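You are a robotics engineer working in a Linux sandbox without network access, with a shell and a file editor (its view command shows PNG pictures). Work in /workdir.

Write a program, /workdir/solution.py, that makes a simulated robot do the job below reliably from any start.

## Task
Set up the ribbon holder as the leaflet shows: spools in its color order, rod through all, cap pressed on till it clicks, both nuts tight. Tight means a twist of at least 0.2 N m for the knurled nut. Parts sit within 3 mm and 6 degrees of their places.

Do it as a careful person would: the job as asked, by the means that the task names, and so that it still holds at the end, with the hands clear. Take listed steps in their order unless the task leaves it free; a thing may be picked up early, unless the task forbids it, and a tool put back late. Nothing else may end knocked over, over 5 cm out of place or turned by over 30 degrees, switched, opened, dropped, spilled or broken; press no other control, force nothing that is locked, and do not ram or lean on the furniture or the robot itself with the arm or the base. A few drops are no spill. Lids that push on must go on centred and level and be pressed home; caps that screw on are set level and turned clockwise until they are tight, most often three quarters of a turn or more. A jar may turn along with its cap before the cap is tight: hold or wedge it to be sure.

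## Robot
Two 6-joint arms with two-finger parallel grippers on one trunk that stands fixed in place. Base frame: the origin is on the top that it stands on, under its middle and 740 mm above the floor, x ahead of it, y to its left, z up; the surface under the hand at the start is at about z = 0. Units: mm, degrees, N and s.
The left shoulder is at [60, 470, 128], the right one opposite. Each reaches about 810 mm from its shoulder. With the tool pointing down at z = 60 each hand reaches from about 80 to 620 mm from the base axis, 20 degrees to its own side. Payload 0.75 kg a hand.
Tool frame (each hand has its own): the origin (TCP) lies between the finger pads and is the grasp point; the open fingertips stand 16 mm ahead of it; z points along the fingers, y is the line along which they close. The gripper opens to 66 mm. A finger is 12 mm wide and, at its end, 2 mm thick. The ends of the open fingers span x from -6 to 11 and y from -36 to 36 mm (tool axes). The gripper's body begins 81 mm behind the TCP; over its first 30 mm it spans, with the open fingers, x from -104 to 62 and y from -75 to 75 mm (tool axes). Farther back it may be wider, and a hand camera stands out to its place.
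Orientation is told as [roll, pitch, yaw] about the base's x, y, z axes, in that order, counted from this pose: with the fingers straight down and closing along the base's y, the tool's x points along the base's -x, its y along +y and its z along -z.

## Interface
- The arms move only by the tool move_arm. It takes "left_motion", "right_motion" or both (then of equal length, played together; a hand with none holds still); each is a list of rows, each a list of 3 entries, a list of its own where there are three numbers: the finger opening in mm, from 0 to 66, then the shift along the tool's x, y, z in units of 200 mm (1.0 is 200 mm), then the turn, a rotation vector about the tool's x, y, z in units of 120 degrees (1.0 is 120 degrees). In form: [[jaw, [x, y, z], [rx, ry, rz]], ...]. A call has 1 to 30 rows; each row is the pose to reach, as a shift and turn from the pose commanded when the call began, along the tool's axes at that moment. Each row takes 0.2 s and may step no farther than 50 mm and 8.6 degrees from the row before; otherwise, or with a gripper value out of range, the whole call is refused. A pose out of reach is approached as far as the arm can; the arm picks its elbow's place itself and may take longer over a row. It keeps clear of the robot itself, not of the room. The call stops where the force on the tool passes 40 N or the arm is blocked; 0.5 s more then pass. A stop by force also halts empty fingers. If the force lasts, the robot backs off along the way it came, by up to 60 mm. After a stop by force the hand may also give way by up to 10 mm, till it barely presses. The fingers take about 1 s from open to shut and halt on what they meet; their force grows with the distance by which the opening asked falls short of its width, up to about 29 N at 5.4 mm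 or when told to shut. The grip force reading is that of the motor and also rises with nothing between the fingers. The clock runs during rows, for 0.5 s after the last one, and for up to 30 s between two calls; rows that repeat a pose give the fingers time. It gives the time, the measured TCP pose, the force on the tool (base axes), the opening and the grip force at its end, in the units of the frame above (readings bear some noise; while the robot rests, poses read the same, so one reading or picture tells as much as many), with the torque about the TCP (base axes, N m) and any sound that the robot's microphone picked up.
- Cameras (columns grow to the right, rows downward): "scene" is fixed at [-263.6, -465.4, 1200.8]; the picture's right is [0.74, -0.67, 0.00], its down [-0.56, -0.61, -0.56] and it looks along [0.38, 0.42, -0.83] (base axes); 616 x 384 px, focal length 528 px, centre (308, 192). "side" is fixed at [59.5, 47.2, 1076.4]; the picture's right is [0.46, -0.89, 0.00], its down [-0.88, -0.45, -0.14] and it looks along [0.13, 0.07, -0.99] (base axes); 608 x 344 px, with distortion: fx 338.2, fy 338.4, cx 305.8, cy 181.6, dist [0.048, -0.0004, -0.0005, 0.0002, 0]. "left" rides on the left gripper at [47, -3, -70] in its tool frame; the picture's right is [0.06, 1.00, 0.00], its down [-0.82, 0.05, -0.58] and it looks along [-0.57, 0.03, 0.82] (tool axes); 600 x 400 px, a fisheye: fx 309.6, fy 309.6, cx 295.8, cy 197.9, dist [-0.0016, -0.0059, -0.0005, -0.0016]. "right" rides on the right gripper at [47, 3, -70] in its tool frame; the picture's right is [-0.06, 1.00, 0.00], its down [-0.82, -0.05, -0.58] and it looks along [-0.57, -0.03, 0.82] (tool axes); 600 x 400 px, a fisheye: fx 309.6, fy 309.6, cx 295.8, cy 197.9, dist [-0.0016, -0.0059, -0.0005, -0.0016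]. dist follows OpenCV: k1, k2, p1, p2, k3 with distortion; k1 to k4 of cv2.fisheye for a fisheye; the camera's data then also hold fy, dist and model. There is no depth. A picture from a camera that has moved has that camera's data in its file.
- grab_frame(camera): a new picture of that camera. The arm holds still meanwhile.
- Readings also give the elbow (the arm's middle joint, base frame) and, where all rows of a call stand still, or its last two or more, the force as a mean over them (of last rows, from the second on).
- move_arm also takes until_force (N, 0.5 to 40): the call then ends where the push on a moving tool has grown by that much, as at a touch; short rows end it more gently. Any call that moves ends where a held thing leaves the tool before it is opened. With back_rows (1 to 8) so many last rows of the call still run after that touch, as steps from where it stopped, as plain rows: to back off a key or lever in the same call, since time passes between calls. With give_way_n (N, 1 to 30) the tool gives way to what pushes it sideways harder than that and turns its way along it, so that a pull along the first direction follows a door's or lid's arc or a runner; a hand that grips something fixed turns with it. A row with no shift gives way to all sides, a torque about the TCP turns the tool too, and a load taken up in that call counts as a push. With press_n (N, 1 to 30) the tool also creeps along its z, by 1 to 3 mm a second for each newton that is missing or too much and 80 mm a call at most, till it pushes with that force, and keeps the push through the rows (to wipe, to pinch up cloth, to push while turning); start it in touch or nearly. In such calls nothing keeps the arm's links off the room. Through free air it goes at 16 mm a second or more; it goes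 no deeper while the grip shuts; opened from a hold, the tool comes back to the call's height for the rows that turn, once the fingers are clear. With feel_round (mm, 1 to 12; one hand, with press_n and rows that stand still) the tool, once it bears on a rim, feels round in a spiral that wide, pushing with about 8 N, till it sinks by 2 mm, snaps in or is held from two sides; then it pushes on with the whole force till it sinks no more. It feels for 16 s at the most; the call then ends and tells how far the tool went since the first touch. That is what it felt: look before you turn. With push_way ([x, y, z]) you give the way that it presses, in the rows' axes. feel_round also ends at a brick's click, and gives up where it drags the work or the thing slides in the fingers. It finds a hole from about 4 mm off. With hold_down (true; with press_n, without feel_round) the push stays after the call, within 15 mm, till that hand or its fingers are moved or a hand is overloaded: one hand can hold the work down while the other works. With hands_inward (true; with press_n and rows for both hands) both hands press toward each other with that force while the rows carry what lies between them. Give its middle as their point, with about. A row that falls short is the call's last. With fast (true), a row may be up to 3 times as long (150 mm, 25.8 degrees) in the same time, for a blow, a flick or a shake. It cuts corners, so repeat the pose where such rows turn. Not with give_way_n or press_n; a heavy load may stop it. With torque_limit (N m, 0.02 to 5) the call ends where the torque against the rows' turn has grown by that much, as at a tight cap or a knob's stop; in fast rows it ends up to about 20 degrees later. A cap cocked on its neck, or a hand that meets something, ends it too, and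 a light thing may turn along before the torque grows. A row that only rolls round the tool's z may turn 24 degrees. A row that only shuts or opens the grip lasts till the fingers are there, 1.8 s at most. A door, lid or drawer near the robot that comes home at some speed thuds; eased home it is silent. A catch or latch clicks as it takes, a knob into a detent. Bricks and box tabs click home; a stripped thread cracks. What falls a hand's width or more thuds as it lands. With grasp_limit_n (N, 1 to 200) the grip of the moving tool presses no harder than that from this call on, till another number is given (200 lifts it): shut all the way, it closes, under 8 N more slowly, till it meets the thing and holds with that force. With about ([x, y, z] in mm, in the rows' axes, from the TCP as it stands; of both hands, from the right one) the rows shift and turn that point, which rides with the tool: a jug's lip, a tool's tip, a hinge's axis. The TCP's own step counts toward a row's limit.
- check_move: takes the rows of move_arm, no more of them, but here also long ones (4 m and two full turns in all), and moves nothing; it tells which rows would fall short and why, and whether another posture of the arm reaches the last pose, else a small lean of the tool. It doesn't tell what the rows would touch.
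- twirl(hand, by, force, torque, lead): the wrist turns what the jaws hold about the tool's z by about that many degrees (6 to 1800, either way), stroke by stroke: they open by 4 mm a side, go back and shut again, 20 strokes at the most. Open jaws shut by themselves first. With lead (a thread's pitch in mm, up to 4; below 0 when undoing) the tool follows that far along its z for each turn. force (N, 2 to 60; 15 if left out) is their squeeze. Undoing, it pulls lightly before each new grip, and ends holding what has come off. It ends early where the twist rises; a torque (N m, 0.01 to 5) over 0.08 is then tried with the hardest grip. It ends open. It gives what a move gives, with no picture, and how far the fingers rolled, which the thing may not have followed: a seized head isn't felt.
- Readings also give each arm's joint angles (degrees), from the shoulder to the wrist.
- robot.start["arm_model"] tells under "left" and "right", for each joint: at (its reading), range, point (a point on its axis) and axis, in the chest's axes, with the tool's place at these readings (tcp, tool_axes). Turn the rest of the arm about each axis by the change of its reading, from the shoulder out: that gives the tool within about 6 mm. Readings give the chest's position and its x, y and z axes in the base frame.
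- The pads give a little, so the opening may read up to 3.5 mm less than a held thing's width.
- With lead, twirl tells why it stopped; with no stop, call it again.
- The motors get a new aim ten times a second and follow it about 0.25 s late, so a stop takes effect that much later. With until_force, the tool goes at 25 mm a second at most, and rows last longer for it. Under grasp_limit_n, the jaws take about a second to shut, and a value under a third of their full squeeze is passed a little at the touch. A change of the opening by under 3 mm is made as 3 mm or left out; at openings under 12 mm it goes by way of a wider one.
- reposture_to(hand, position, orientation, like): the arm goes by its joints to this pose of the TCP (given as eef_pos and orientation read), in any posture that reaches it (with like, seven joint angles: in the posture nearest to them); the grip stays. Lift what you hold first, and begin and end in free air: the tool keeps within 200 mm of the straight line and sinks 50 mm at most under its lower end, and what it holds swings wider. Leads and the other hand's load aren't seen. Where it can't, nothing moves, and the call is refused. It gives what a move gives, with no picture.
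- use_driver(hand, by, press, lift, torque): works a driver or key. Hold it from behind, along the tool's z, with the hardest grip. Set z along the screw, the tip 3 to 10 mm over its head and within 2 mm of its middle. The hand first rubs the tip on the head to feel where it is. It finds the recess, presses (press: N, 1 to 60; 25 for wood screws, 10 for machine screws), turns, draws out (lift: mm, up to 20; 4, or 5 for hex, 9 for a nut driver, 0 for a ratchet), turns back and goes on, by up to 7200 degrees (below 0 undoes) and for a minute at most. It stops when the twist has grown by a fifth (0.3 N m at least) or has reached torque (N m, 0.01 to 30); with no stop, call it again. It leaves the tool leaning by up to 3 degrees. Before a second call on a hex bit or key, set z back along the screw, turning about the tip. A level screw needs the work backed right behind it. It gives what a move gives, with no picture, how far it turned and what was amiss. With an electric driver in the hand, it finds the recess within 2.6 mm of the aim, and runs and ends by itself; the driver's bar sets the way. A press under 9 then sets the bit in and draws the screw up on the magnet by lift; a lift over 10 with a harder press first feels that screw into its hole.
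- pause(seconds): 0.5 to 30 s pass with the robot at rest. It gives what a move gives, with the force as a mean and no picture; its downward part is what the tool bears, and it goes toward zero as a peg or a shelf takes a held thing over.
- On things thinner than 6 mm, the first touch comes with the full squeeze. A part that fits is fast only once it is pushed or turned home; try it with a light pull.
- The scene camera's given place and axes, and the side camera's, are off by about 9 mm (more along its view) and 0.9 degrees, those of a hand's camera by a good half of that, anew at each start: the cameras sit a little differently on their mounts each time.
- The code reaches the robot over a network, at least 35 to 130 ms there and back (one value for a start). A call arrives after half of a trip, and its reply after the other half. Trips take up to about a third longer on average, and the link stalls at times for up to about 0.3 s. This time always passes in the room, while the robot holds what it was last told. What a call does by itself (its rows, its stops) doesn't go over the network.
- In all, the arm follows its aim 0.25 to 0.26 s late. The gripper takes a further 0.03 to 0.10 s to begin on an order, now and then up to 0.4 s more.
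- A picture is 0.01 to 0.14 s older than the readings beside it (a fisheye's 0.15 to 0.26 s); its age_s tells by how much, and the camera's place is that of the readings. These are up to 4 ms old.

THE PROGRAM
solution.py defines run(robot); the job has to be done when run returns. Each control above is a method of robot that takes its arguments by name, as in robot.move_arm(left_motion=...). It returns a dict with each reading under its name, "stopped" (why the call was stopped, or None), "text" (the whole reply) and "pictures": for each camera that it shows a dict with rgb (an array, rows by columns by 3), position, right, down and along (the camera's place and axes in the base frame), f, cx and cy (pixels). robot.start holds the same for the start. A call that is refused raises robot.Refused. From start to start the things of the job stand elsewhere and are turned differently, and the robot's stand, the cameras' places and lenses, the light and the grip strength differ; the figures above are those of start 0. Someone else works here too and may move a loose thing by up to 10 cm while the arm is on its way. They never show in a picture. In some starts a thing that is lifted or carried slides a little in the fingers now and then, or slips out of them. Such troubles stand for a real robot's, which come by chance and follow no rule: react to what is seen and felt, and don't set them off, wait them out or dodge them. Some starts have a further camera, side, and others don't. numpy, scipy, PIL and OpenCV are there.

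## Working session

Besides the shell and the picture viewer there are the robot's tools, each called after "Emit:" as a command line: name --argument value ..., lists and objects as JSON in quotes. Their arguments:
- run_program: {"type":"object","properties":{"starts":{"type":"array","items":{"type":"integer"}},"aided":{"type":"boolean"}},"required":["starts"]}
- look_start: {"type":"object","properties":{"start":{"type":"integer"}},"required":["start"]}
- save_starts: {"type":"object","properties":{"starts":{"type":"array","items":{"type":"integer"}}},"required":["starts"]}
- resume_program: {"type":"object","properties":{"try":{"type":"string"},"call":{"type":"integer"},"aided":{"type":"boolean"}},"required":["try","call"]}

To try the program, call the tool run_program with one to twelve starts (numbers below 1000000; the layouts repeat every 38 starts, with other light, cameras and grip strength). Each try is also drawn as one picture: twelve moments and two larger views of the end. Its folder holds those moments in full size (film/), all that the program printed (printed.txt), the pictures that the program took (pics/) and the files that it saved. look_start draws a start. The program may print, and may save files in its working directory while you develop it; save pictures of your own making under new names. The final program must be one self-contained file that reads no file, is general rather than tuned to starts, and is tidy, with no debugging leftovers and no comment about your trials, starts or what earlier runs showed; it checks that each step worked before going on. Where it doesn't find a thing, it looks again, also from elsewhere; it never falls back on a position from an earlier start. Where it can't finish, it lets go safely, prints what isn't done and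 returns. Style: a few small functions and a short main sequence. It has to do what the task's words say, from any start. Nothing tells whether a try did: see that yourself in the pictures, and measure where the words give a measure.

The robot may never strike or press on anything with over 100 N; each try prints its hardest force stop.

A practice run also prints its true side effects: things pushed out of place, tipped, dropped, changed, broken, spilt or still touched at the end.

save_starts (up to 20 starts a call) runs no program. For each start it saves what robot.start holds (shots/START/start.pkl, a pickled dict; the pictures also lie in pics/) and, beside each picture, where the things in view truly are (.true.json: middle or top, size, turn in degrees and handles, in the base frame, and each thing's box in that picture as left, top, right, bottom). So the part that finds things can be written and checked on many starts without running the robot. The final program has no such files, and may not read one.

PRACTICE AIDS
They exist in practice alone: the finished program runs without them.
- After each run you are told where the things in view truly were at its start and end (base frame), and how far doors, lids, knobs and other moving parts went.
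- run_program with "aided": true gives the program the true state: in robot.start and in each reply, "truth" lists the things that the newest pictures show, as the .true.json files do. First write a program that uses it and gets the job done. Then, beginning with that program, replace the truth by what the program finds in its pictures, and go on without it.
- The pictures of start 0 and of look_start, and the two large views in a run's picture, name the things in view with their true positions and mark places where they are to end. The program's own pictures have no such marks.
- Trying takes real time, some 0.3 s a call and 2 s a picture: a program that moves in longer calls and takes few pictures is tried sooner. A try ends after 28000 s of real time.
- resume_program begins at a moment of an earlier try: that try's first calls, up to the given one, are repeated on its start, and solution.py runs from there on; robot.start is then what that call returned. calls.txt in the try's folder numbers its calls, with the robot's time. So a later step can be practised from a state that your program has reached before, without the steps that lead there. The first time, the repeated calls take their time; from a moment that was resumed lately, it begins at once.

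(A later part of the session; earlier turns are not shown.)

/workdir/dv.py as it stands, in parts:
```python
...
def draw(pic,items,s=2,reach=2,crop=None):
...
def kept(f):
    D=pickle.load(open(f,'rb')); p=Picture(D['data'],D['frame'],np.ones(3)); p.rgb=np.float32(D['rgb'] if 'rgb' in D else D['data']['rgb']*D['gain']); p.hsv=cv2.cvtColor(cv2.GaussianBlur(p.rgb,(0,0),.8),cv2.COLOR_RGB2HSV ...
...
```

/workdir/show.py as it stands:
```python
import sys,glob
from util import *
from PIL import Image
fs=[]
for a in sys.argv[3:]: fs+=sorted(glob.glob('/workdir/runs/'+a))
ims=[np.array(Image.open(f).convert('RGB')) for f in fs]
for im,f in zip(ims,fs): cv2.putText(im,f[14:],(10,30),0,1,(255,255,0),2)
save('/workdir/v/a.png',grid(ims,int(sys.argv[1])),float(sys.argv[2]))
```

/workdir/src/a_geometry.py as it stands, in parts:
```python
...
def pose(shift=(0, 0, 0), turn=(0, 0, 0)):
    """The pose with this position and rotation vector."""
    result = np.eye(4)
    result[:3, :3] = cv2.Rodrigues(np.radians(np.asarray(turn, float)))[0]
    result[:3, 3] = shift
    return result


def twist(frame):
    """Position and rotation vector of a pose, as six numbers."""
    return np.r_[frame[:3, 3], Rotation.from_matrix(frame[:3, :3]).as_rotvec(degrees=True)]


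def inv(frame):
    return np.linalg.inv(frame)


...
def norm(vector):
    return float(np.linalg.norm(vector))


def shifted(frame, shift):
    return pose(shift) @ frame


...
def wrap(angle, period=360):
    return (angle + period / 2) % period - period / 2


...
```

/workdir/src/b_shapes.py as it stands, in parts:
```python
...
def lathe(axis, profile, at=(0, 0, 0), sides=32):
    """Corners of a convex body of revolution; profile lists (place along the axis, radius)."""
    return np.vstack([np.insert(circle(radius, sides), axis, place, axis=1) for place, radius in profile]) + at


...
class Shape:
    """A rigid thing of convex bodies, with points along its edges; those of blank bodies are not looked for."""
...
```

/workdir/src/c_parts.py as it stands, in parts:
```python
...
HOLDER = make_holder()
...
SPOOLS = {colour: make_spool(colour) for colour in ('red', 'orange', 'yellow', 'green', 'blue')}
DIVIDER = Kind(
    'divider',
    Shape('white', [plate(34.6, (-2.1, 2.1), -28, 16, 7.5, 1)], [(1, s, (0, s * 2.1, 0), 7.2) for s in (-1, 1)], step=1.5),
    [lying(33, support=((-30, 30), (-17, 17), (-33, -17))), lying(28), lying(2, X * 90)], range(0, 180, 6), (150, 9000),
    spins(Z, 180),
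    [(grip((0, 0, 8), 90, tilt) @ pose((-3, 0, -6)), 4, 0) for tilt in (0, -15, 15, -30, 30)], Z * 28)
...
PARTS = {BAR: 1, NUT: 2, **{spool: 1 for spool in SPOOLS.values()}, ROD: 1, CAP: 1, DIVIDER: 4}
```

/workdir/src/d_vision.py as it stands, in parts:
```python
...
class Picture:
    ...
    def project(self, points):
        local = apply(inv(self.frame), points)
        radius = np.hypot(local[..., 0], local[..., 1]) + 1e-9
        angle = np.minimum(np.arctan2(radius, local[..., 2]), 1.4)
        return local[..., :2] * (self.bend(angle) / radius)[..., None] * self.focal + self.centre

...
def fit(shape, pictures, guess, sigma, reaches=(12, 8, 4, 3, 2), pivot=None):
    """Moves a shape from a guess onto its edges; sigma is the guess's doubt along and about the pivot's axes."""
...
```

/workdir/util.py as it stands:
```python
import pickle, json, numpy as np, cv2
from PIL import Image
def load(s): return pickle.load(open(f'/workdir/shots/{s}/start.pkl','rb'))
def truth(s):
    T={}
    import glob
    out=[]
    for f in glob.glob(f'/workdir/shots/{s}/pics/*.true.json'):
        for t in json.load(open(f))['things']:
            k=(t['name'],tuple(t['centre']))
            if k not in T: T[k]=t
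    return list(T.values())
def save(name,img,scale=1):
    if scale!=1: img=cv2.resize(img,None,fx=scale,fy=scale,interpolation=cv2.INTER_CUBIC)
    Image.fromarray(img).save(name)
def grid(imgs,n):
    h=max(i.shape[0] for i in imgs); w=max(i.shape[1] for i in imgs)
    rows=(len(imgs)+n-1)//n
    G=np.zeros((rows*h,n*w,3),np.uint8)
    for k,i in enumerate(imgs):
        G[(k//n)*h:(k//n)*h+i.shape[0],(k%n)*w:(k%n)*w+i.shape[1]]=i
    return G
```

View /workdir/v/a.png

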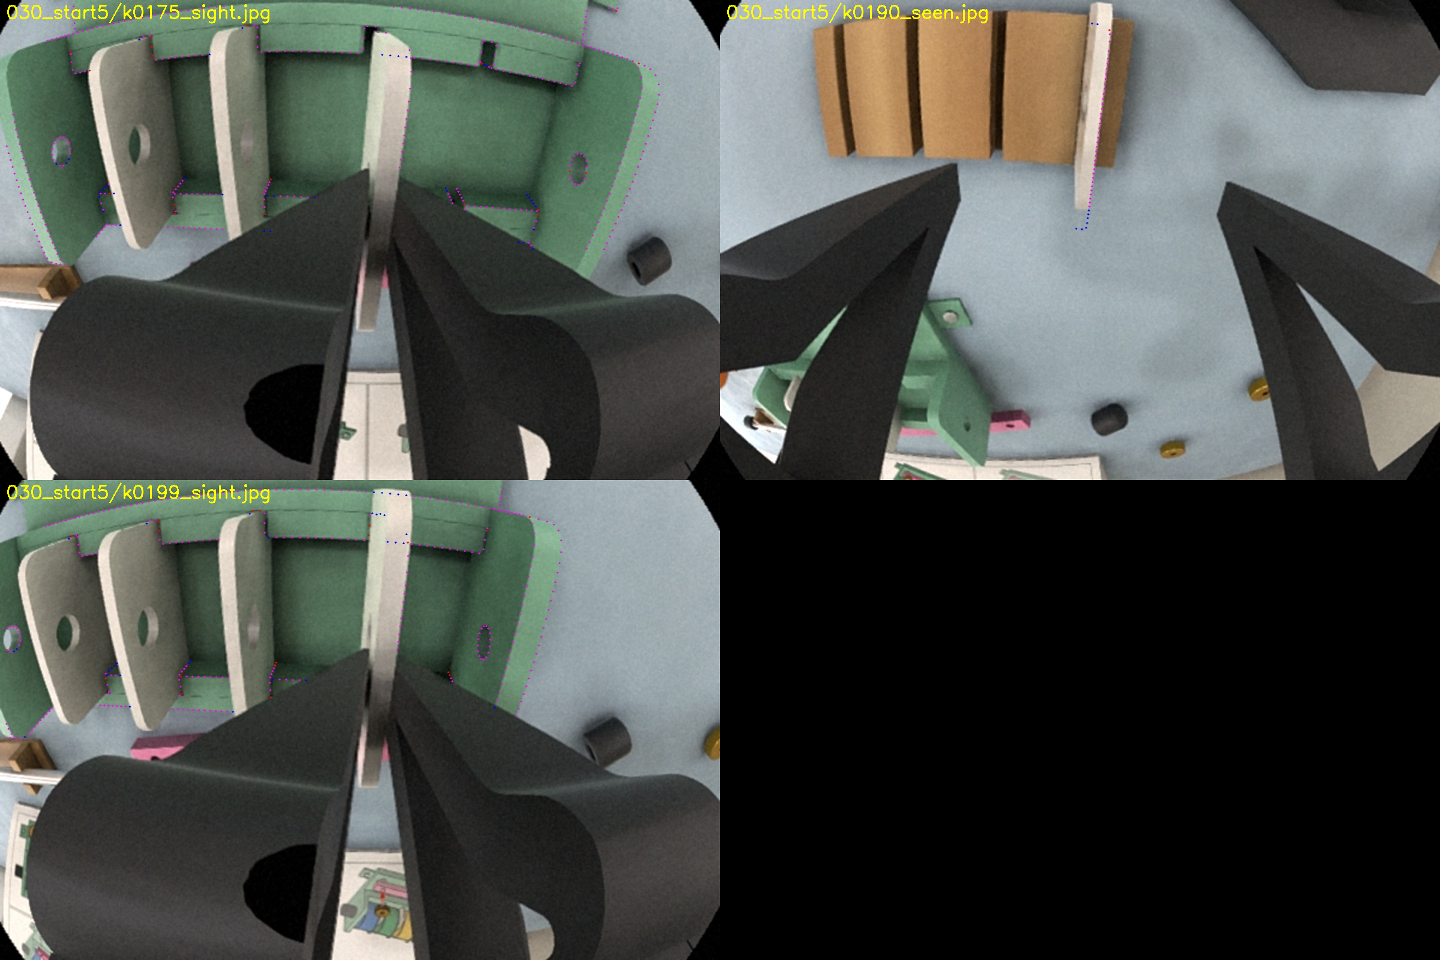

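```bash
cd /workdir && python show.py 2 0.65 '032_start0/k03[012]*jpg' '032_start0/k0378*jpg'
```

```text
(no output)
```

View /workdir/v/a.png

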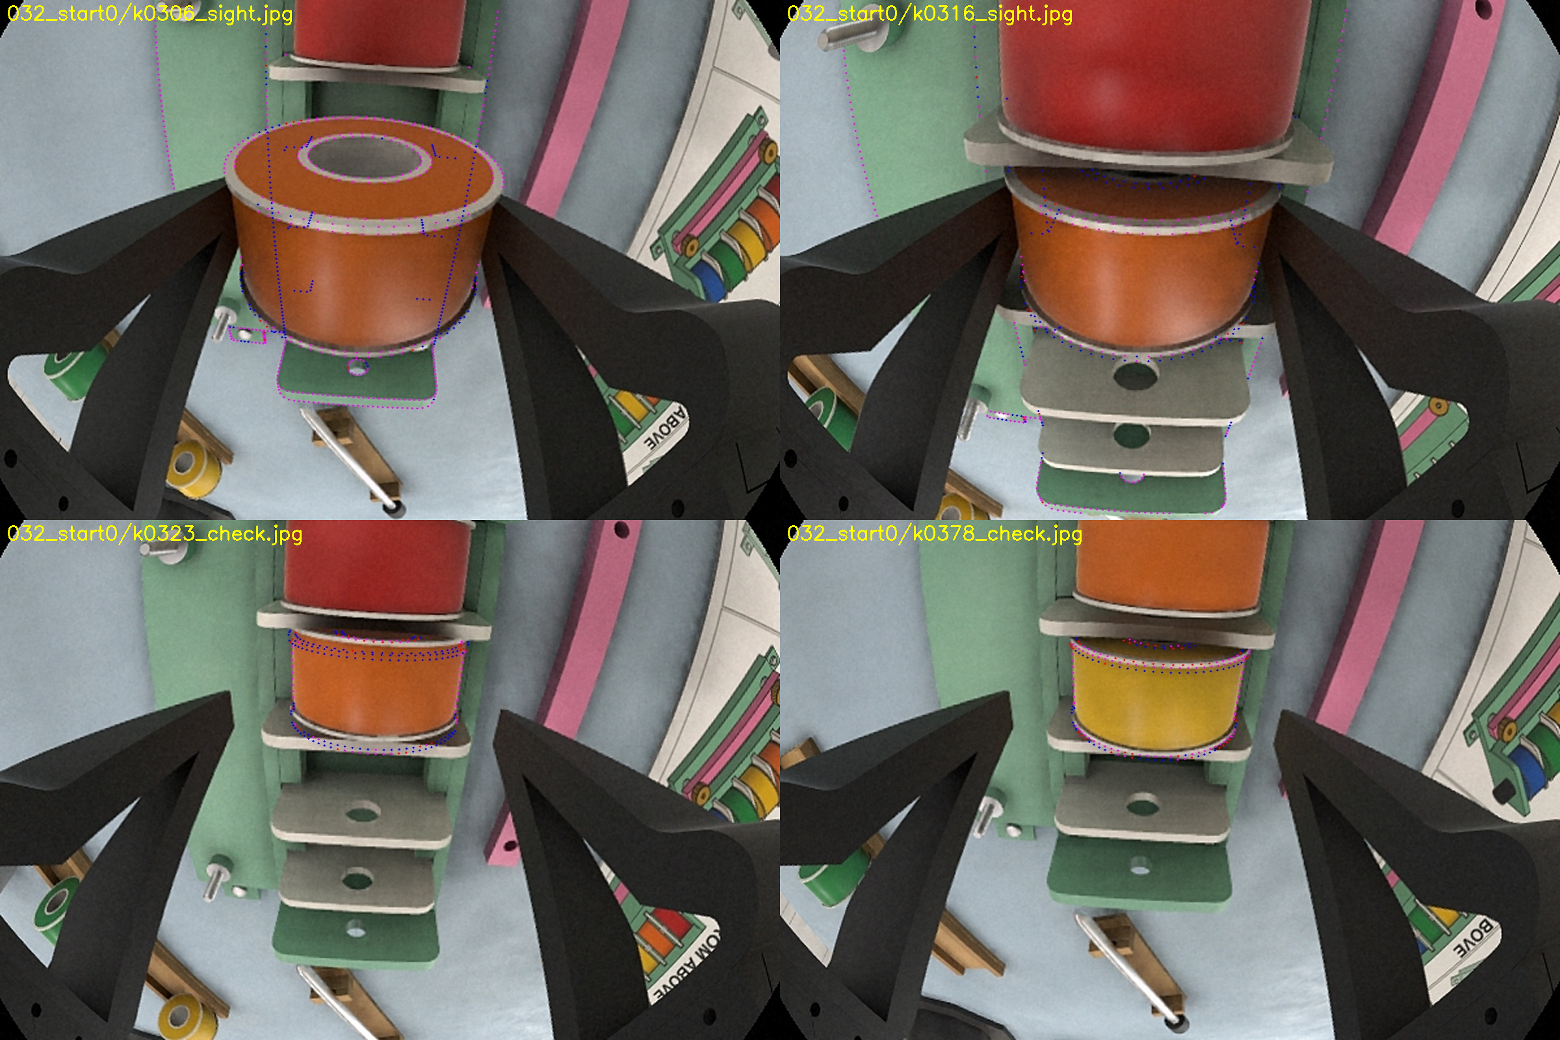

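```bash
cd /workdir && ls runs | tail -25 && cat st.py && cat t47.py && grep -h "truly, at the end" -r runs/030_start1/*.txt | head -2 | cut -c1-300; ls runs/030_start1 | head -20
```

```text
026_start0
027_start0
028_start0
029_start0
030_start1
030_start2
030_start3
030_start4
030_start5
030_start6
030_start7
030_start8
031_start0
031_start1
031_start10
031_start12
031_start14
031_start19
031_start27
031_start29
031_start5
031_start7
031_start8
031_start9
032_start0
import re,sys,glob,collections,numpy as np
np.set_printoptions(suppress=True,linewidth=200,precision=2)
out=collections.defaultdict(list)
for d in sorted(sum([glob.glob(f'runs/{r}_start*') for r in sys.argv[1:]],[])):
    name=None; first=False
    for line in open(d+'/notes.txt'):
        m=re.match(r' *\d+ approach (.*) (left|right) cost',line)
        if m and not (m.group(1)=='rod' and name=='cap'): name=m.group(1).split()[-1]; first=True
        m=re.match(r' *(\d+)   sight (\S+) (\d+) \[(.*?)\]',line)
        if m:
            v=np.array(m.group(4).split(),float); out[name,first].append([float(m.group(2)),int(m.group(3)),*np.abs(v)])
            if np.abs(v[:3]).max()>2.5 or np.abs(v[3:]).max()>4 or float(m.group(2))<.45 and name!='divider': print(d[5:],name,line.strip()[:100])
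            first=False
for k,v in sorted(out.items()): print(k,len(v),'min',np.min(v,0)[:2],'med',np.median(v,0),'max',np.max(v,0)[2:])
from dv import *
def loadck(f):
    D=pickle.load(open(f,'rb')); K={k.name:k for k in PARTS}
    cell=Cell.__new__(Cell); cell.views=[]; cell.drawn=True; cell.leaflet=D['leaflet']
    cell.fixed=[(HOLDER,ORIGIN),(LEAFLET,cell.leaflet)]+[(K[n].rests[0][1],f) for n,f in D['sup']]
    def th(name,frame,sup):
        t=Thing(K[name],frame); t.support=None if sup is None else next((b for b in cell.fixed if b[1] is sup),None); return t
    cell.loose=[th(*t) for t in D['loose']]; cell.seated=[th(*t) for t in D['seated']]
    arms=[]
    for d in D['arms']:
        a=Arm.__new__(Arm); a.__dict__.update(d); a.accepts=lambda r:True; arms.append(a)
    cell.arms=cell.left,cell.right=tuple(arms); cell.left.other,cell.right.other=cell.right,cell.left
    return cell
def elbow(arm,angles):
    frame=arm.base@arm.chest
    for axis,point,change in list(zip(arm.axes,arm.points,angles-arm.rest))[:2]:
        turn=pose(turn=axis*change); turn[:3,3]=point-turn[:3,:3]@point; frame=frame@turn
    return apply(frame,arm.points[2])
if __name__=='__main__':
  cell=loadck('runs/030_start4/ck0113.pkl'); L=cell.left
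  print(L.shoulder,L.points)
  for x,y,z,yaw in ((170,400,240,110),(195,360,240,110),(163,394,240,90),(215,310,240,110),(130,190,240,0),(235,410,240,0),(210,450,240,0),(145,317,47,-60),(145,317,92,-60),(145,317,120,-60),(145,317,160,-60),(60,295,47,-90),(60,295,120,-90),(60,295,210,-90),(85,280,92,-90),(35,241,17,-90),(35,241,120,-90)):
    T=hand_pose(apply(L.base,(x,y,z)),yaw); a=L.posture(T,0); print(x,y,z,round(np.hypot(x-60,y-470)),a,None if a is None else (elbow(L,a),elbow(L,a)-L.shoulder))
calls.txt
ck0113.pkl
ck0138.pkl
ck0161.pkl
ck0217.pkl
ck0240.pkl
ck0290.pkl
ck0320.pkl
ck0370.pkl
ck0409.pkl
film
film.png
k0120_seen.jpg
k0120_seen.pkl
k0128_sight.jpg
k0128_sight.pkl
k0133_sight.jpg
k0133_sight.pkl
k0138_check.jpg
k0138_check.pkl
```

```bash
cd /workdir && ls runs/030_start2 | grep -v '^k0\|^ck'; ls runs/030_start2/film | head -30; ls runs/030_start2/pics | tail -4; cat > t62.py <<'EOF'
from dv import *
import re
# spool pictures with what the notes say
def spoolpics(runs):
    out=[]
    for d in sorted(sum([glob.glob(f'runs/{r}_start*') for r in runs],[])):
        name=None; k=0
        for line in open(d+'/notes.txt'):
            m=re.match(r' *\d+ approach (.*) (left|right) cost',line)
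            if m: name=m.group(1); k=0
            m=re.match(r' *(\d+)   (sight|check) ',line)
            if m and name and name.endswith('spool'):
                f=f'{d}/k{int(m.group(1)):04d}_{m.group(2)}.pkl'
                out.append((f,name.split()[0],m.group(2),k,line.strip())); k+=1
    return out
if __name__=='__main__':
    P=spoolpics(['030','032']); print(len(P)); print(sum(p[2]=='check' for p in P))
    D=pickle.load(open(P[-1][0],'rb')); print(D.keys(), len(D['hiding']))
    D=pickle.load(open(P[0][0],'rb')); print(D.keys(), len(D['hiding']))
EOF
python t62.py
```

```text
calls.txt
film
film.png
k1050_check.jpg
k1050_check.pkl
k1055_seen.jpg
k1055_seen.pkl
k1064_sight.jpg
k1064_sight.pkl
k1245_check.jpg
k1245_check.pkl
notes.txt
pics
printed.txt
solution.py
00_0s.png
01_51s.png
02_91s.png
03_151s.png
04_258s.png
05_413s.png
06_566s.png
07_780s.png
08_965s.png
09_1190s.png
10_1391s.png
11_1697s.png
924_left.json
924_left.png
967_left.json
967_left.png
124
34
dict_keys(['data', 'frame', 'gain', 'clear', 'hiding', 'frames', 'truth']) 9
dict_keys(['data', 'frame', 'gain', 'clear', 'hiding', 'frames', 'truth']) 5
```

```bash
cd /workdir && cat > t63.py <<'EOF'
from t62 import *
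def spool2(colour):
    discs = [lathe(1, [(start, radius), (end, radius)], sides=40)
             for start, end, radius in ((-14.1, -12.8, 28), (-12.8, 12.8, 27), (12.8, 14.1, 28))]
    rings = [(1, side, (0, side * 14.1, 0), radius) for side in (-1, 1) for radius in (11.4, 13.5, 25.85)]
    rings += [(1, -side, (0, side * 12.8, 0), 27.1) for side in (-1, 1)]
    return Shape(f'{colour} white', discs, rings)
def load(f):
    p,frames=kept(f); D=pickle.load(open(f,'rb'))
    hid=[]
    for T in D['hiding']:
        if abs(T[2,3])<8: hid.append((HOLDER,T))
        elif abs(wrap(T[1,3]-19,38))<3 and abs(T[2,3]-38)<1 and abs(T[0,3])<1e-6: hid.append((DIVIDER.shape,T))
        else: hid.append((SPOOLS['red'].shape,T))
    p.hiding=hid
    return p,frames
if __name__=='__main__':
  S={c:spool2(c) for c in SPOOLS}; ims=[]
  for f,c,tag,k,line in spoolpics(['030','032']):
    if tag!='check': continue
    p,frames=load(f); T=frames[0].copy(); seat=pose((0,round(T[1,3]/38)*38,38.5))
    res=[]
    for sh in (SPOOLS[c].shape,S[c]):
        fits=[fit(sh,[p],shifted(seat,(x,y,0)),(1,1,.5,.5,.5,2),(3,2,2)) for x in (-1,1) for y in np.arange(-3,3.1,.75)]
        fits.sort(key=lambda f:-f.count); b=fits[0]
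        alt=next((g for g in fits if abs(g.frame[1,3]-b.frame[1,3])>.7),b)
        res.append('%.2f %3d %s alt %3d %5.1f'%(b.share,b.count,(b.frame[:3,3]-seat[:3,3]).round(1),alt.count,alt.frame[1,3]-seat[1,3]))
    print(f[5:-4],c,' | '.join(res),'| old',line.split('spool')[1].split('] [')[0])
    px=p.project(seat[:3,3]+Z*15)
    ims.append(draw(p,[(S[c],b.frame)],3,crop=(px[0]-100,max(0,px[1]-70),px[0]+100,max(0,px[1]-70)+140)))
  save('v/a.png',grid(ims[-12:],3),.85)
EOF
python t63.py
```

```text
030_start1/k0290_check red 0.65 124 [2.1 0.1 0.2] alt  92  -1.3 | 0.65 145 [2.  0.1 0.1] alt  89  -1.4 | old  0.64 121 [2.2 0.6 0.7
030_start1/k0320_check orange 0.59 122 [ 1.9 -1.3  0.3] alt  83  -2.1 | 0.59 139 [ 1.7 -1.4  0.2] alt  88  -0.1 | old  0.63 127 [ 1.9 -0.6  1. 
030_start1/k0370_check yellow 0.61 135 [-0.5 -0.9  0.4] alt  89  -2.4 | 0.63 158 [-0.6 -0.9  0.5] alt  97   0.5 | old  0.61 134 [-0.4 -0.7  1.2
030_start1/k0409_check green 0.68 117 [ 1.9 -0.6  0.1] alt  87  -2.2 | 0.68 139 [ 1.8 -0.7  0. ] alt  97  -2.4 | old  0.65 95 [ 1.8 -1.3 -0.4
030_start2/k0268_check red 0.61 122 [-0.7  0.4  0.4] alt  99  -1.1 | 0.58 133 [-0.7  0.4  0.4] alt 109  -1.4 | old  0.62 121 [-0.8  0.5  1. 
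030_start2/k0318_check orange 0.45 101 [ 2.2 -1.9 -0.1] alt  66  -0.3 | 0.45 115 [ 1.4 -1.6  0.2] alt  78  -0.2 | old  0.33 65 [ 2.1 -0.3  1.5
030_start2/k0369_check yellow 0.66 127 [-0.8 -0.3  0.3] alt  91  -1.6 | 0.65 140 [-0.9 -0.4  0.4] alt 109  -2.0 | old  0.65 130 [-0.6 -0.4  1.2
030_start2/k0419_check green 0.62  85 [ 0.3 -0.4 -0. ] alt  50  -1.3 | 0.61 101 [ 0.2 -0.4 -0.1] alt  64  -1.3 | old  0.7 89 [ 0.7 -1.1  0.3
030_start2/k0452_check blue 0.61 132 [-0.7 -0.6  0.3] alt  90  -1.9 | 0.57 142 [-0.7 -0.7  0.2] alt  93  -2.0 | old  0.61 137 [-1.  -0.8  0.5
030_start3/k0306_check red 0.80 128 [0.1 1.8 0.3] alt 102   0.5 | 0.69 132 [0.2 1.8 0.3] alt 114   0.4 | old  0.58 101 [0.1 0.7 1. 
030_start3/k0335_check orange 0.58 124 [ 1.8 -0.3  0.3] alt  83  -1.6 | 0.53 128 [ 1.7 -0.2  0.3] alt  90  -2.2 | old  0.45 100 [ 1.5 -0.9 -0.3
030_start3/k0388_check yellow 0.68 133 [1.1 0.4 0.5] alt  93  -1.0 | 0.62 140 [1.1 0.4 0.5] alt 103  -0.5 | old  0.67 129 [0.8 0.9 1.3
030_start3/k0416_check green 0.58 121 [ 2.2  0.2 -0.1] alt  83  -0.6 | 0.56 133 [ 2.1  0.2 -0.2] alt 100  -0.6 | old  0.58 127 [ 1.9 -0.8 -0.7
030_start3/k0444_check blue 0.60 127 [ 0.6 -0.2  0.4] alt  88  -1.4 | 0.57 137 [ 0.6 -0.2  0.4] alt  93  -1.5 | old  0.39 76 [-0.3  0.1  0. 
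030_start4/k1039_check red 0.67 135 [ 0.1 -2.8  0.1] alt  87  -1.5 | 0.61 141 [ 0.3 -2.8  0.1] alt 102  -1.5 | old  0.46 85 [ 0.4 -0.5  0.8
030_start4/k1069_check orange 0.69 136 [ 1.6 -0.2  0.3] alt  90  -1.6 | 0.61 139 [ 1.5 -0.2  0.3] alt  99  -1.7 | old  0.69 133 [1.7 0.4 0.8
030_start4/k1120_check yellow 0.65 140 [-0.  -0.8  0.6] alt  85  -2.3 | 0.59 145 [ 0.1 -0.8  0.5] alt 117  -1.6 | old  0.67 138 [-0.3 -0.2  1.4
030_start4/k1149_check green 0.61 127 [ 2.1 -0.8  0. ] alt  77  -2.1 | 0.57 134 [ 1.9 -0.8  0.2] alt  74  -2.7 | old  0.48 100 [ 1.9 -0.7 -0.4
030_start4/k1178_check blue 0.63 128 [ 2.3  0.8 -0.1] alt  55  -0.8 | 0.61 141 [ 2.1  0.8 -0.1] alt  78  -0.9 | old  0.67 135 [2.  0.8 0.3
030_start6/k0325_check red 0.76 142 [-0.1 -0.5  0.4] alt  98  -1.9 | 0.70 150 [ 0.2 -0.5  0.4] alt 112  -1.4 | old  0.79 143 [ 0.4 -0.1  1.4
030_start6/k0377_check orange 0.64 117 [-0.8  1.5  0.4] alt  88   0.1 | 0.57 123 [-0.9  1.5  0.3] alt  98   0.1 | old  0.37 74 [-0.6  0.6  1. 
030_start6/k0429_check yellow 0.69 143 [-0.1 -0.3  0.5] alt  95  -1.7 | 0.67 158 [-0.2 -0.3  0.3] alt 120  -1.1 | old  0.7 142 [-0.1 -0.2  1.4
030_start6/k0479_check green 0.67 117 [ 1.9 -0.6  0. ] alt  80  -2.3 | 0.67 135 [ 1.9 -0.6  0. ] alt  92  -2.3 | old  0.71 114 [ 1.8 -1.5 -0.1
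030_start6/k0531_check blue 0.59 121 [0.9 0.3 0.3] alt  82  -1.2 | 0.57 133 [0.9 0.2 0.2] alt  88  -1.2 | old  0.55 117 [ 0.1 -0.9 -0. 
030_start7/k0264_check red 0.50 101 [ 1.1 -0.9  0. ] alt  88  -2.2 | 0.50 115 [ 1.2 -0.8  0. ] alt  82  -2.3 | old  0.56 114 [ 1.  -0.   1.5
030_start8/k0287_check red 0.61 127 [ 0.1 -0.7  0.2] alt  85  -2.2 | 0.58 136 [ 0.3 -0.6  0.3] alt  92  -2.0 | old  0.61 123 [ 0.3 -0.2  0.7
030_start8/k0315_check orange 0.52 118 [ 1.9 -1.2  0.2] alt  79  -2.0 | 0.48 123 [ 1.8 -1.3  0.2] alt  79   0.2 | old  0.49 113 [ 2.  -1.6 -0. 
030_start8/k0371_check yellow 0.66 128 [0.  0.9 0.3] alt  85  -0.5 | 0.58 129 [0.4 0.8 0.3] alt 104   0.1 | old  0.67 124 [0.1 1.1 1.3
030_start8/k0400_check green 0.61 115 [ 1.1 -0.4  0.2] alt  72  -2.4 | 0.59 128 [ 1.1 -0.6  0.1] alt  85  -2.5 | old  0.66 115 [ 0.9 -1.3 -0.1
032_start0/k0293_check red 0.62 129 [-0.5 -0.8  0.3] alt  92  -2.1 | 0.57 135 [-0.6 -0.8  0.3] alt 101  -2.1 | old  0.62 129 [-0.4 -0.7  0.8
032_start0/k0323_check orange 0.75 112 [2.1 3.6 0.3] alt  77   2.0 | 0.71 126 [2.1 3.5 0.3] alt  87   1.8 | old  0.23 49 [ 2.3 -0.2  0.9
032_start0/k0378_check yellow 0.79 148 [1.2 1.3 0.4] alt  98  -0.1 | 0.71 155 [1.2 1.3 0.5] alt 110  -0.0 | old  0.5 96 [1.  0.4 1.7
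032_start0/k0406_check green 0.53 110 [ 1.9 -0.2 -0. ] alt  90  -1.5 | 0.57 134 [ 1.8 -0.3 -0.1] alt  98  -1.6 | old  0.49 102 [ 1.7  0.  -1.2
032_start0/k0436_check blue 0.61 135 [ 1.7 -1.2  0.3] alt  83  -2.6 | 0.59 148 [ 1.6 -1.3  0.1] alt  93  -2.5 | old  0.41 85 [ 1.5 -0.3 -0.9
```

View /workdir/v/a.png

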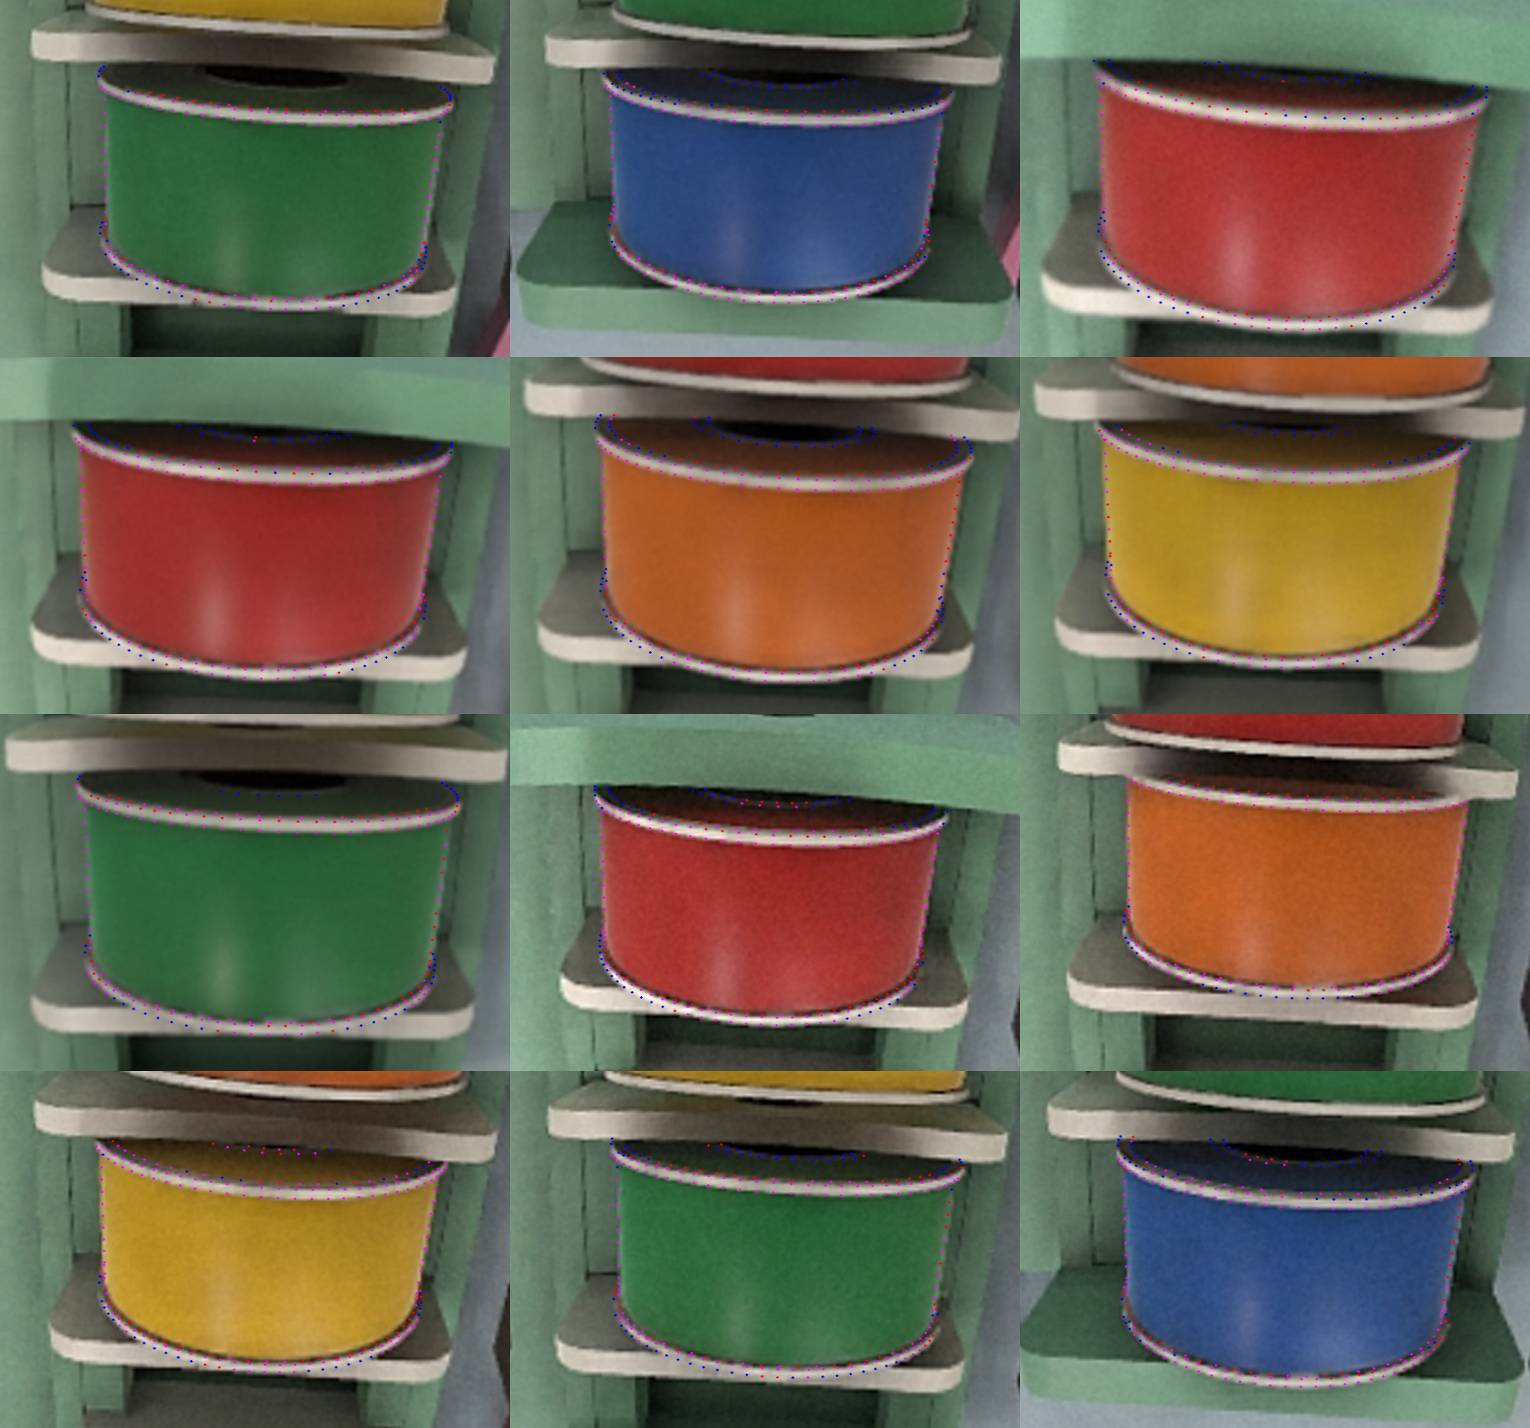

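```bash
cd /workdir && cat > t64.py <<'EOF'
from t63 import *
prev=None
for f,c,tag,k,line in spoolpics(['030','032']):
    if tag=='check': continue
    p,frames=load(f)
    if k==0: prev=inv(p.frame)@frames[0]; print(f[5:-4],line[5:]); continue
    guess=p.frame@prev; sh=SPOOLS[c].shape
    g=fit(sh,[p],guess,(1,1,1,.5,2,.5),(3,2,2))
    print('   ',k,'%.2f %3d'%(g.share,g.count),(g.frame[:3,3]-guess[:3,3]).round(1),twist(g.frame@inv(guess))[3:].round(1),'| old',line[12:])
EOF
python t64.py | cut -c1-150 | awk 'NR<=200'
```

```text
030_start1/k0255_sight  sight 0.73 197 [-0.4 -0.1 -0.3  0.1 -0.2  0.2]
030_start1/k0275_sight  sight 0.84 227 [-1.5  0.1  0.1 -0.  -0.3  0.1]
    1 0.74  87 [-0.   0.1  0.3] [ 0.2 -0.2 -0. ] | old 0.48 62 [-1.2  0.  -0.4 -0.   0.3 -0. ]
030_start1/k0303_sight  sight 0.56 149 [-0.8  0.1 -0.5 -0.   1.2 -0.1]
    1 0.43  59 [-0.3  0.6  0.3] [-0.1 -0.2 -0.2] | old 0.28 42 [-0.6  0.   0.4 -0.1  3.8 -0.1]
030_start1/k0335_sight  sight 0.71 193 [-0.6 -0.2  0.2  0.1 -0.1 -0. ]
030_start1/k0355_sight  sight 0.81 223 [-0.8  0.2  0.6 -0.1 -0.2  0. ]
    1 0.74 110 [ 0. -0.  0.] [ 0.2 -0.1 -0.1] | old 0.69 107 [ 0.   0.  -0.1 -0.   0.4  0. ]
030_start1/k0383_sight  sight 0.56 151 [ 0.2  0.1 -1.5 -0.  -2.3  0.5]
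    1 0.56 152 [-0.  -0.   0.1] [-0.2  0.2 -0. ] | old 0.56 150 [ 0.  -0.  -0.1  0.  -0.2  0. ]
    2 0.45  68 [-0.1  0.4  0.5] [-0.1  0.  -0. ] | old 0.59 94 [-0.3  0.   0.4  0.   2.1 -0.1]
030_start2/k0233_sight  sight 0.85 226 [-1.  -0.  -0.3  0.  -0.3  0.1]
030_start2/k0253_sight  sight 0.84 224 [-0.2  0.  -0.2  0.  -0.7 -0.1]
    1 0.73  84 [0.  0.1 0.1] [0.1 0.1 0. ] | old 0.46 58 [-1.   0.  -0.2 -0.   0.4  0. ]
030_start2/k0283_sight  sight 0.84 219 [-0.9  0.1 -0.4  0.  -0.1  0. ]
030_start2/k0303_sight  sight 0.77 206 [-0.  -0.1 -0.5  0.1 -0.   0.6]
    1 0.61  90 [0.  0.1 0. ] [ 0.1 -0.1  0. ] | old 0.45 65 [ 0.8  0.  -0.4  0.   3.8 -0. ]
030_start2/k0333_sight  sight 0.83 224 [-1.2 -0.  -0.1 -0.  -0.   0.1]
030_start2/k0353_sight  sight 0.85 232 [-0.9  0.   0.5 -0.  -0.4 -0. ]
    1 0.71 104 [-0.   0.   0.1] [ 0.3  0.  -0. ] | old 0.46 69 [-0.6 -0.1  0.7  0.   2.5  0.1]
030_start2/k0384_sight  sight 0.81 217 [ 0.6  0.1 -1.3  0.  -0.1 -1.4]
030_start2/k0404_sight  sight 0.57 146 [ 0.8  0.  -1.3  0.  -2.5 -0.1]
    1 0.30  53 [0.  0.2 0.2] [-0.2  0.1  0.2] | old 0.3 53 [ 0.6  0.1 -0.5 -0.   0.4 -0.5]
030_start2/k0435_sight  sight 0.79 213 [-0.9 -0.1 -0.7  0.1 -0.4  0.2]
    1 0.83 100 [-0.   0.3  0.2] [-0.   0.1 -0. ] | old 0.84 98 [ 0.4 -0.  -0.3  0.   0.1  0. ]
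030_start3/k0266_sight  sight 0.85 232 [-0.3 -0.   0.1  0.1 -0.2  0.1]
030_start3/k0286_sight  sight 0.82 219 [-0.4  0.1  0.3 -0.  -0.4  0.1]
    1 0.71  84 [0.  0.2 0.1] [ 0.3 -0.  -0. ] | old 0.45 59 [-1.2  0.  -0.1  0.   0.3  0. ]
030_start3/k0319_sight  sight 0.8 213 [-0.4  0.2  0.  -0.2 -0.1  0.1]
    1 0.66  91 [0.  0.2 0.1] [ 0.1 -0.4 -0. ] | old 0.3 42 [-0.3  0.   0.3  0.   3.5 -0.1]
030_start3/k0350_sight  sight 0.83 224 [ 0.3 -0.  -0.3  0.  -0.1  0. ]
030_start3/k0371_sight  sight 0.84 222 [-0.4  0.1  0.3 -0.  -0.4 -0.2]
    1 0.74 101 [0.  0.1 0.1] [0.1 0.5 0. ] | old 0.51 74 [-1.1  0.2  0.8 -0.   1.7 -0.2]
030_start3/k0401_sight  sight 0.58 157 [ 0.2  0.2 -0.9 -0.1 -2.2  0.1]
    1 0.46  68 [-0.2  0.2  0.2] [-0.1 -0.2 -0.1] | old 0.44 68 [-0.3 -0.   0.2 -0.  -0.6 -0. ]
030_start3/k0429_sight  sight 0.73 196 [-0.4  0.2  0.2 -0.1 -0.5 -0.2]
    1 0.68  90 [0.  0.1 0.1] [ 0.2 -0.   0. ] | old 0.69 90 [ 0.3  0.  -0.2 -0.   0.4 -0. ]
030_start4/k1001_sight   sight 0.75 203 [-0.6 -0.1 -0.2  0.1  0.1 -0. ]
030_start4/k1021_sight   sight 0.86 228 [-0.9  0.2  0.6 -0.  -0.1 -0.2]
    1 0.74  86 [0.  0.1 0.1] [0.2 0.2 0. ] | old  0.46 52 [ 0.5  0.  -0.3  0.1  3.  -0.1]
030_start4/k1052_sight   sight 0.81 217 [-0.6  0.2  0.1 -0.1  0.   0.1]
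    1 0.66  92 [0.  0.1 0.3] [ 0.3  0.2 -0. ] | old  0.42 61 [-1.   0.1  0.5 -0.1  2.2  0. ]
030_start4/k1084_sight   sight 0.76 208 [-1.1 -0.1 -0.2  0.1  0.  -0. ]
030_start4/k1104_sight   sight 0.81 216 [-1.2  0.2  0.7 -0.1 -0.2  0.3]
    1 0.72  97 [0.  0.1 0.1] [0.3 0.2 0. ] | old  0.42 52 [ 0.8  0.1  1.9 -0.1  1.6  0.1]
030_start4/k1133_sight   sight 0.74 193 [-0.5  0.1 -0.9 -0.  -0.1  0. ]
    1 0.69  92 [0.  0.1 0.2] [ 0.3 -0.1  0. ] | old  0.71 90 [ 0.7 -0.  -0.6 -0.1  0.8  0. ]
030_start4/k1162_sight   sight 0.38 106 [ 0.   0.2 -0.1 -0.1 -3.3  0.1]
    1 0.18  26 [-0.   0.2  0.3] [-0.1 -0.  -0.1] | old  0.26 36 [ 0.7 -0.2  0.5  0.1  2.   0.3]
030_start6/k0287_sight  sight 0.84 226 [-0.5 -0.1 -0.2  0.1 -0.2  0.1]
030_start6/k0308_sight  sight 0.67 178 [-0.3 -0.  -0.7  0.   1.2 -0.1]
    1 0.74  90 [ 0.   0.  -0.6] [ 0.3  0.1 -0.1] | old 0.31 42 [-1.1  0.   0.6 -0.   3.6 -0. ]
030_start6/k0340_sight  sight 0.86 227 [-0.2  0.  -0.2  0.  -0.  -0. ]
030_start6/k0360_sight  sight 0.61 162 [-0.5  0.  -0.4 -0.   1.4  0. ]
    1 0.67  92 [-0.   0.1 -0.7] [ 0.2 -0.   0. ] | old 0.41 60 [-1.2  0.   0.7 -0.   0.2 -0.1]
030_start6/k0392_sight  sight 0.83 225 [-1.  -0.   0.7 -0.1 -0.2  0. ]
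030_start6/k0412_sight  sight 0.83 225 [-0.2  0.1  0.4  0.  -0.1 -0. ]
    1 0.74 107 [-0.   0.1  0.1] [ 0.2 -0.   0. ] | old 0.53 79 [-0.8  0.1  0.9 -0.   2.1 -0.3]
030_start6/k0444_sight  sight 0.79 212 [ 0.3  0.1 -1.   0.  -0.1 -1.2]
030_start6/k0464_sight  sight 0.59 161 [ 0.  -0.  -1.   0.  -2.2  0.2]
    1 0.43  63 [0.1 0.7 0.8] [-0.3  0.1  0.1] | old 0.43 64 [ 0.3  0.1 -0.4 -0.  -0.9 -0.2]
030_start6/k0494_sight  sight 0.77 208 [-0.4 -0.1 -0.4  0.1 -0.   0.1]
030_start6/k0515_sight  sight 0.76 211 [-0.9  0.1  2.  -0.1  0.4 -0.2]
    1 0.63  88 [ 0.  0. -0.] [ 0.1 -0.   0. ] | old 0.64 88 [ 0.1  0.  -0.1 -0.   0.2  0. ]
030_start7/k0229_sight  sight 0.87 232 [-0.1 -0.2 -0.5  0.1  0.1 -0.1]
030_start7/k0249_sight  sight 0.83 223 [-0.3  0.3  0.2 -0.1 -0.2  0.1]
    1 0.72  83 [0.  0.2 0.2] [ 0.3  0.3 -0. ] | old 0.47 54 [ 0.4 -0.  -0.4  0.   3.3 -0.1]
030_start7/k0279_sight  sight 0.85 228 [ 0.6 -0.2 -0.1  0.1  0.1 -0. ]
030_start8/k0252_sight  sight 0.9 246 [-0.7 -0.1 -0.6  0.  -0.3  0.1]
030_start8/k0272_sight  sight 0.85 222 [ 0.   0.2 -0.8  0.  -0.8 -0.1]
    1 0.71  83 [0.  0.2 0.1] [ 0.2  0.1 -0. ] | old 0.46 55 [ 0.5 -0.  -0.2  0.1  3.  -0. ]
030_start8/k0300_sight  sight 0.81 219 [-0.8  0.1 -0.2 -0.1 -0.2 -0.1]
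    1 0.64  95 [-0.   0.1  0.1] [ 0.2  0.1 -0. ] | old 0.44 66 [ 0.1 -0.  -0.   0.1  3.   0. ]
030_start8/k0330_sight  sight 0.86 235 [-0.2 -0.1 -0.3  0.  -0.   0. ]
030_start8/k0350_sight  sight 0.85 227 [-0.6  0.1 -0.1 -0.1 -0.4 -0.2]
    1 0.74  99 [0.  0.2 0.1] [ 0.2 -0.1  0.1] | old 0.51 70 [-1.  -0.   0.7  0.   1.8  0. ]
030_start8/k0384_sight  sight 0.35 92 [-0.1  0.3 -2.2 -0.1 -3.1 -1.7]
    1 0.24  32 [ 0.1 -0.4 -0.8] [0.2 0.1 0. ] | old 0.26 32 [ 0.2 -0.1  0.4  0.   1.  -0.1]
032_start0/k0256_sight  sight 0.76 199 [-0.1  0.1 -0.5 -0.  -0.3 -0.1]
032_start0/k0276_sight  sight 0.85 233 [0.5 0.  2.1 0.  0.  0.2]
    1 0.71  88 [-0.  0.  0.] [0.2 0.2 0. ] | old 0.47 63 [-0.1 -0.   0.1  0.1  2.9  0.1]
032_start0/k0306_sight  sight 0.84 227 [ 0.1 -0.1 -0.9 -0.   0.1  0.2]
    1 0.64  89 [-0.   0.1  0.1] [ 0.2 -0.1 -0. ] | old 0.51 75 [-2.1 -0.   0.3  0.  -3.7 -0.1]
032_start0/k0339_sight  sight 0.73 197 [ 0.3 -0.  -0.1  0.  -0.1  0.1]
032_start0/k0359_sight  sight 0.87 236 [ 0.2  0.1  0.1  0.1 -0.1  0.2]
    1 0.73 103 [-0.   0.1  0.1] [ 0.3  0.4 -0. ] | old 0.5 74 [-1.1 -0.1  1.   0.1  1.9  0.2]
032_start0/k0391_sight  sight 0.59 159 [ 0.9 -0.  -1.2 -0.  -2.1  0.2]
    1 0.48  70 [-0.   0.3  0.3] [-0.2 -0.1 -0. ] | old 0.63 93 [-0.2 -0.   0.3 -0.   2.   0.1]
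032_start0/k0419_sight  sight 0.76 201 [ 0.4 -0.  -1.2 -0.   0.1  0.1]
    1 0.71  97 [-0.   0.1  0.1] [ 0.1 -0.4 -0. ] | old 0.7 96 [ 0.1 -0.  -0.1 -0.1  0.2  0. ]
```

```bash
cd /workdir && cat > t65.py <<'EOF'
from t63 import *
import time,collections
K={k.name:k for k in PARTS}
def sights(runs):
    for d in sorted(sum([glob.glob(f'runs/{r}_start*') for r in runs],[])):
        cks=sorted(glob.glob(d+'/ck*.pkl'))
        if not cks: continue
        mounts={a['side']:a['mount'] for a in pickle.load(open(cks[0],'rb'))['arms']}
        name=None; k=0
        for line in open(d+'/notes.txt'):
            m=re.match(r' *\d+ approach (.*) (left|right) cost',line)
            if m and not (m.group(1)=='rod' and name=='cap'): name,side=m.groups(); k=0
            m=re.match(r' *(\d+)   sight (\S+) (\d+) \[(.*?)\] *(watched)?',line)
            if m:
                k+=1
                if m.group(5) or name=='rod': continue
                p,frames=load(f'{d}/k{int(m.group(1)):04d}_sight.pkl'); tool=p.frame@inv(mounts[side]); t=np.array(m.group(4).split(),float)
                yield d[5:]+' '+m.group(1),K[name],k-1,p,tool,inv(pose(t[:3],t[3:]))@inv(tool)@frames[0],float(m.group(2)),int(m.group(3)),t
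if __name__=='__main__':
  NUD=[pose((x,0,z)) for x in (0,-1.3,1.3,-2.6,2.6) for z in (0,-1.5,1.5)]
  st=collections.defaultdict(list); t0=time.time(); n=0
  for tag,kind,k,p,tool,held,share,count,t in sights(['030','032']):
    fs=[fit(kind.shape,[p],tool@u@held,(1,.5,1,.5,2,.5),(3,2,2),tool) for u in NUD]; n+=1
    b=max(fs,key=lambda f:f.count*f.share); tb=twist(inv(tool)@b.frame@inv(held)); t1=twist(inv(tool)@fs[0].frame@inv(held))
    d=(tool@pose(t[:3],t[3:])@held)[:3,3]-b.frame[:3,3]
    st[kind.name.split()[-1],k>0].append([share,fs[0].share,b.share,count,fs[0].count,b.count,np.linalg.norm(d),np.linalg.norm(tb[:3]),np.linalg.norm(t1[:3])])
    if k==0 and (np.linalg.norm(d)>1.2 and kind is not DIVIDER or b.share<.6): print(tag,kind.name,k,share,count,t[[0,2,4]],'| %.2f %d'%(fs[0].share,fs[0].count),t1[[0,2,4]].round(1),'| %.2f %d'%(b.share,b.count),tb[[0,2,4]].round(1))
  for k,v in sorted(st.items()): print(k,len(v),'med',np.median(v,0),'min',np.min(v,0)[:3],'max',np.max(v,0)[6:])
  print((time.time()-t0)/n)
EOF
python t65.py
```

```text
030_start2 810 guide bar 0 1.0 117 [ 0.  -0.2 -0.2] | 1.00 119 [-0.  -0.2 -0.2] | 1.00 123 [-1.5  0.1  0.2]
030_start2 1064 nut 0 0.6 49 [-1.1  0.7  2.3] | 0.65 51 [ 0.3 -0.2 -0.3] | 0.67 52 [ 0.3 -0.3 -0.2]
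030_start3 889 nut 0 0.65 51 [ 0.1 -0.1 -0.1] | 0.65 51 [ 0.1 -0.1 -0.2] | 0.65 54 [-1.8  1.8  0.9]
030_start4 1162 blue spool 0 0.38 106 [ 0.  -0.1 -3.3] | 0.39 107 [-0.5  0.1 -1.4] | 0.74 197 [-0.6 -1.2 -0.2]
030_start5 152 divider 0 1.0 15 [-0.2 -1.3  1. ] | 0.13 2 [0.1 0.  0.4] | 0.20 3 [ 1.  -0.  -0.9]
030_start6 641 guide bar 0 1.0 124 [-0.6 -0.  -0.1] | 1.00 125 [-0.4 -0.  -0.2] | 1.00 127 [-1.9  0.1  0.4]
030_start6 816 nut 0 0.65 51 [-0.6  1.8  5.1] | 0.23 18 [0.1 0.2 0.2] | 0.69 53 [ 1.3 -0.5  4. ]
030_start7 176 divider 0 0.93 13 [-1.3 -1.2  0.7] | 0.13 2 [-0.1 -0.  -0.2] | 0.14 2 [-0.1 -1.5 -0.2]
030_start8 384 green spool 0 0.35 92 [-0.1 -2.2 -3.1] | 0.22 59 [ 0.1 -1.8 -1.8] | 0.34 90 [-1.3 -0.7 -0.8]
032_start0 730 nut 0 0.65 53 [-1.2  0.6  1.9] | 0.66 51 [ 0.2 -0.4 -0.5] | 0.71 55 [ 0.6 -1.1  0.5]
('bar', False) 5 med [  1.     1.     1.   124.   125.   128.     0.96   1.87   0.56] min [1. 1. 1.] max [1.37 2.16 1.18]
('bar', True) 5 med [  0.99   0.99   0.99 116.   115.   117.     0.36   0.43   0.32] min [0.98 0.99 0.98] max [0.87 0.66 0.39]
('cap', False) 5 med [ 0.89  0.88  0.93 42.   43.   45.    0.41  0.69  0.69] min [0.75 0.77 0.77] max [0.67 1.14 1.57]
('cap', True) 2 med [ 0.93  0.94  0.94 42.5  44.5  45.    0.18  0.33  0.18] min [0.93 0.94 0.94] max [0.35 0.46 0.2 ]
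('divider', False) 36 med [ 0.95  0.93  0.95 25.   17.5  26.    1.23  1.52  0.29] min [0.51 0.13 0.14] max [3.64 2.89 1.17]
('divider', True) 77 med [ 0.98  0.93  0.94 22.   21.   26.    1.52  1.75  0.2 ] min [0.37 0.   0.38] max [4.33 3.28 1.09]
('nut', False) 10 med [ 0.65  0.66  0.69 52.   51.   54.5   0.92  1.27  0.39] min [0.58 0.21 0.65] max [2.85 2.52 0.89]
('nut', True) 1 med [ 0.8   0.45  0.58 64.   37.   48.    2.32  2.38  1.31] min [0.8  0.45 0.58] max [2.32 2.38 1.31]
('spool', False) 55 med [  0.81   0.79   0.82 217.   214.   221.     0.02   0.66   0.59] min [0.35 0.22 0.34] max [1.74 2.15 2.15]
('spool', True) 35 med [ 0.46  0.68  0.71 65.   88.   92.    1.33  0.65  0.28] min [0.26 0.19 0.52] max [3.25 2.5  0.8 ]
0.20065354371999766
```

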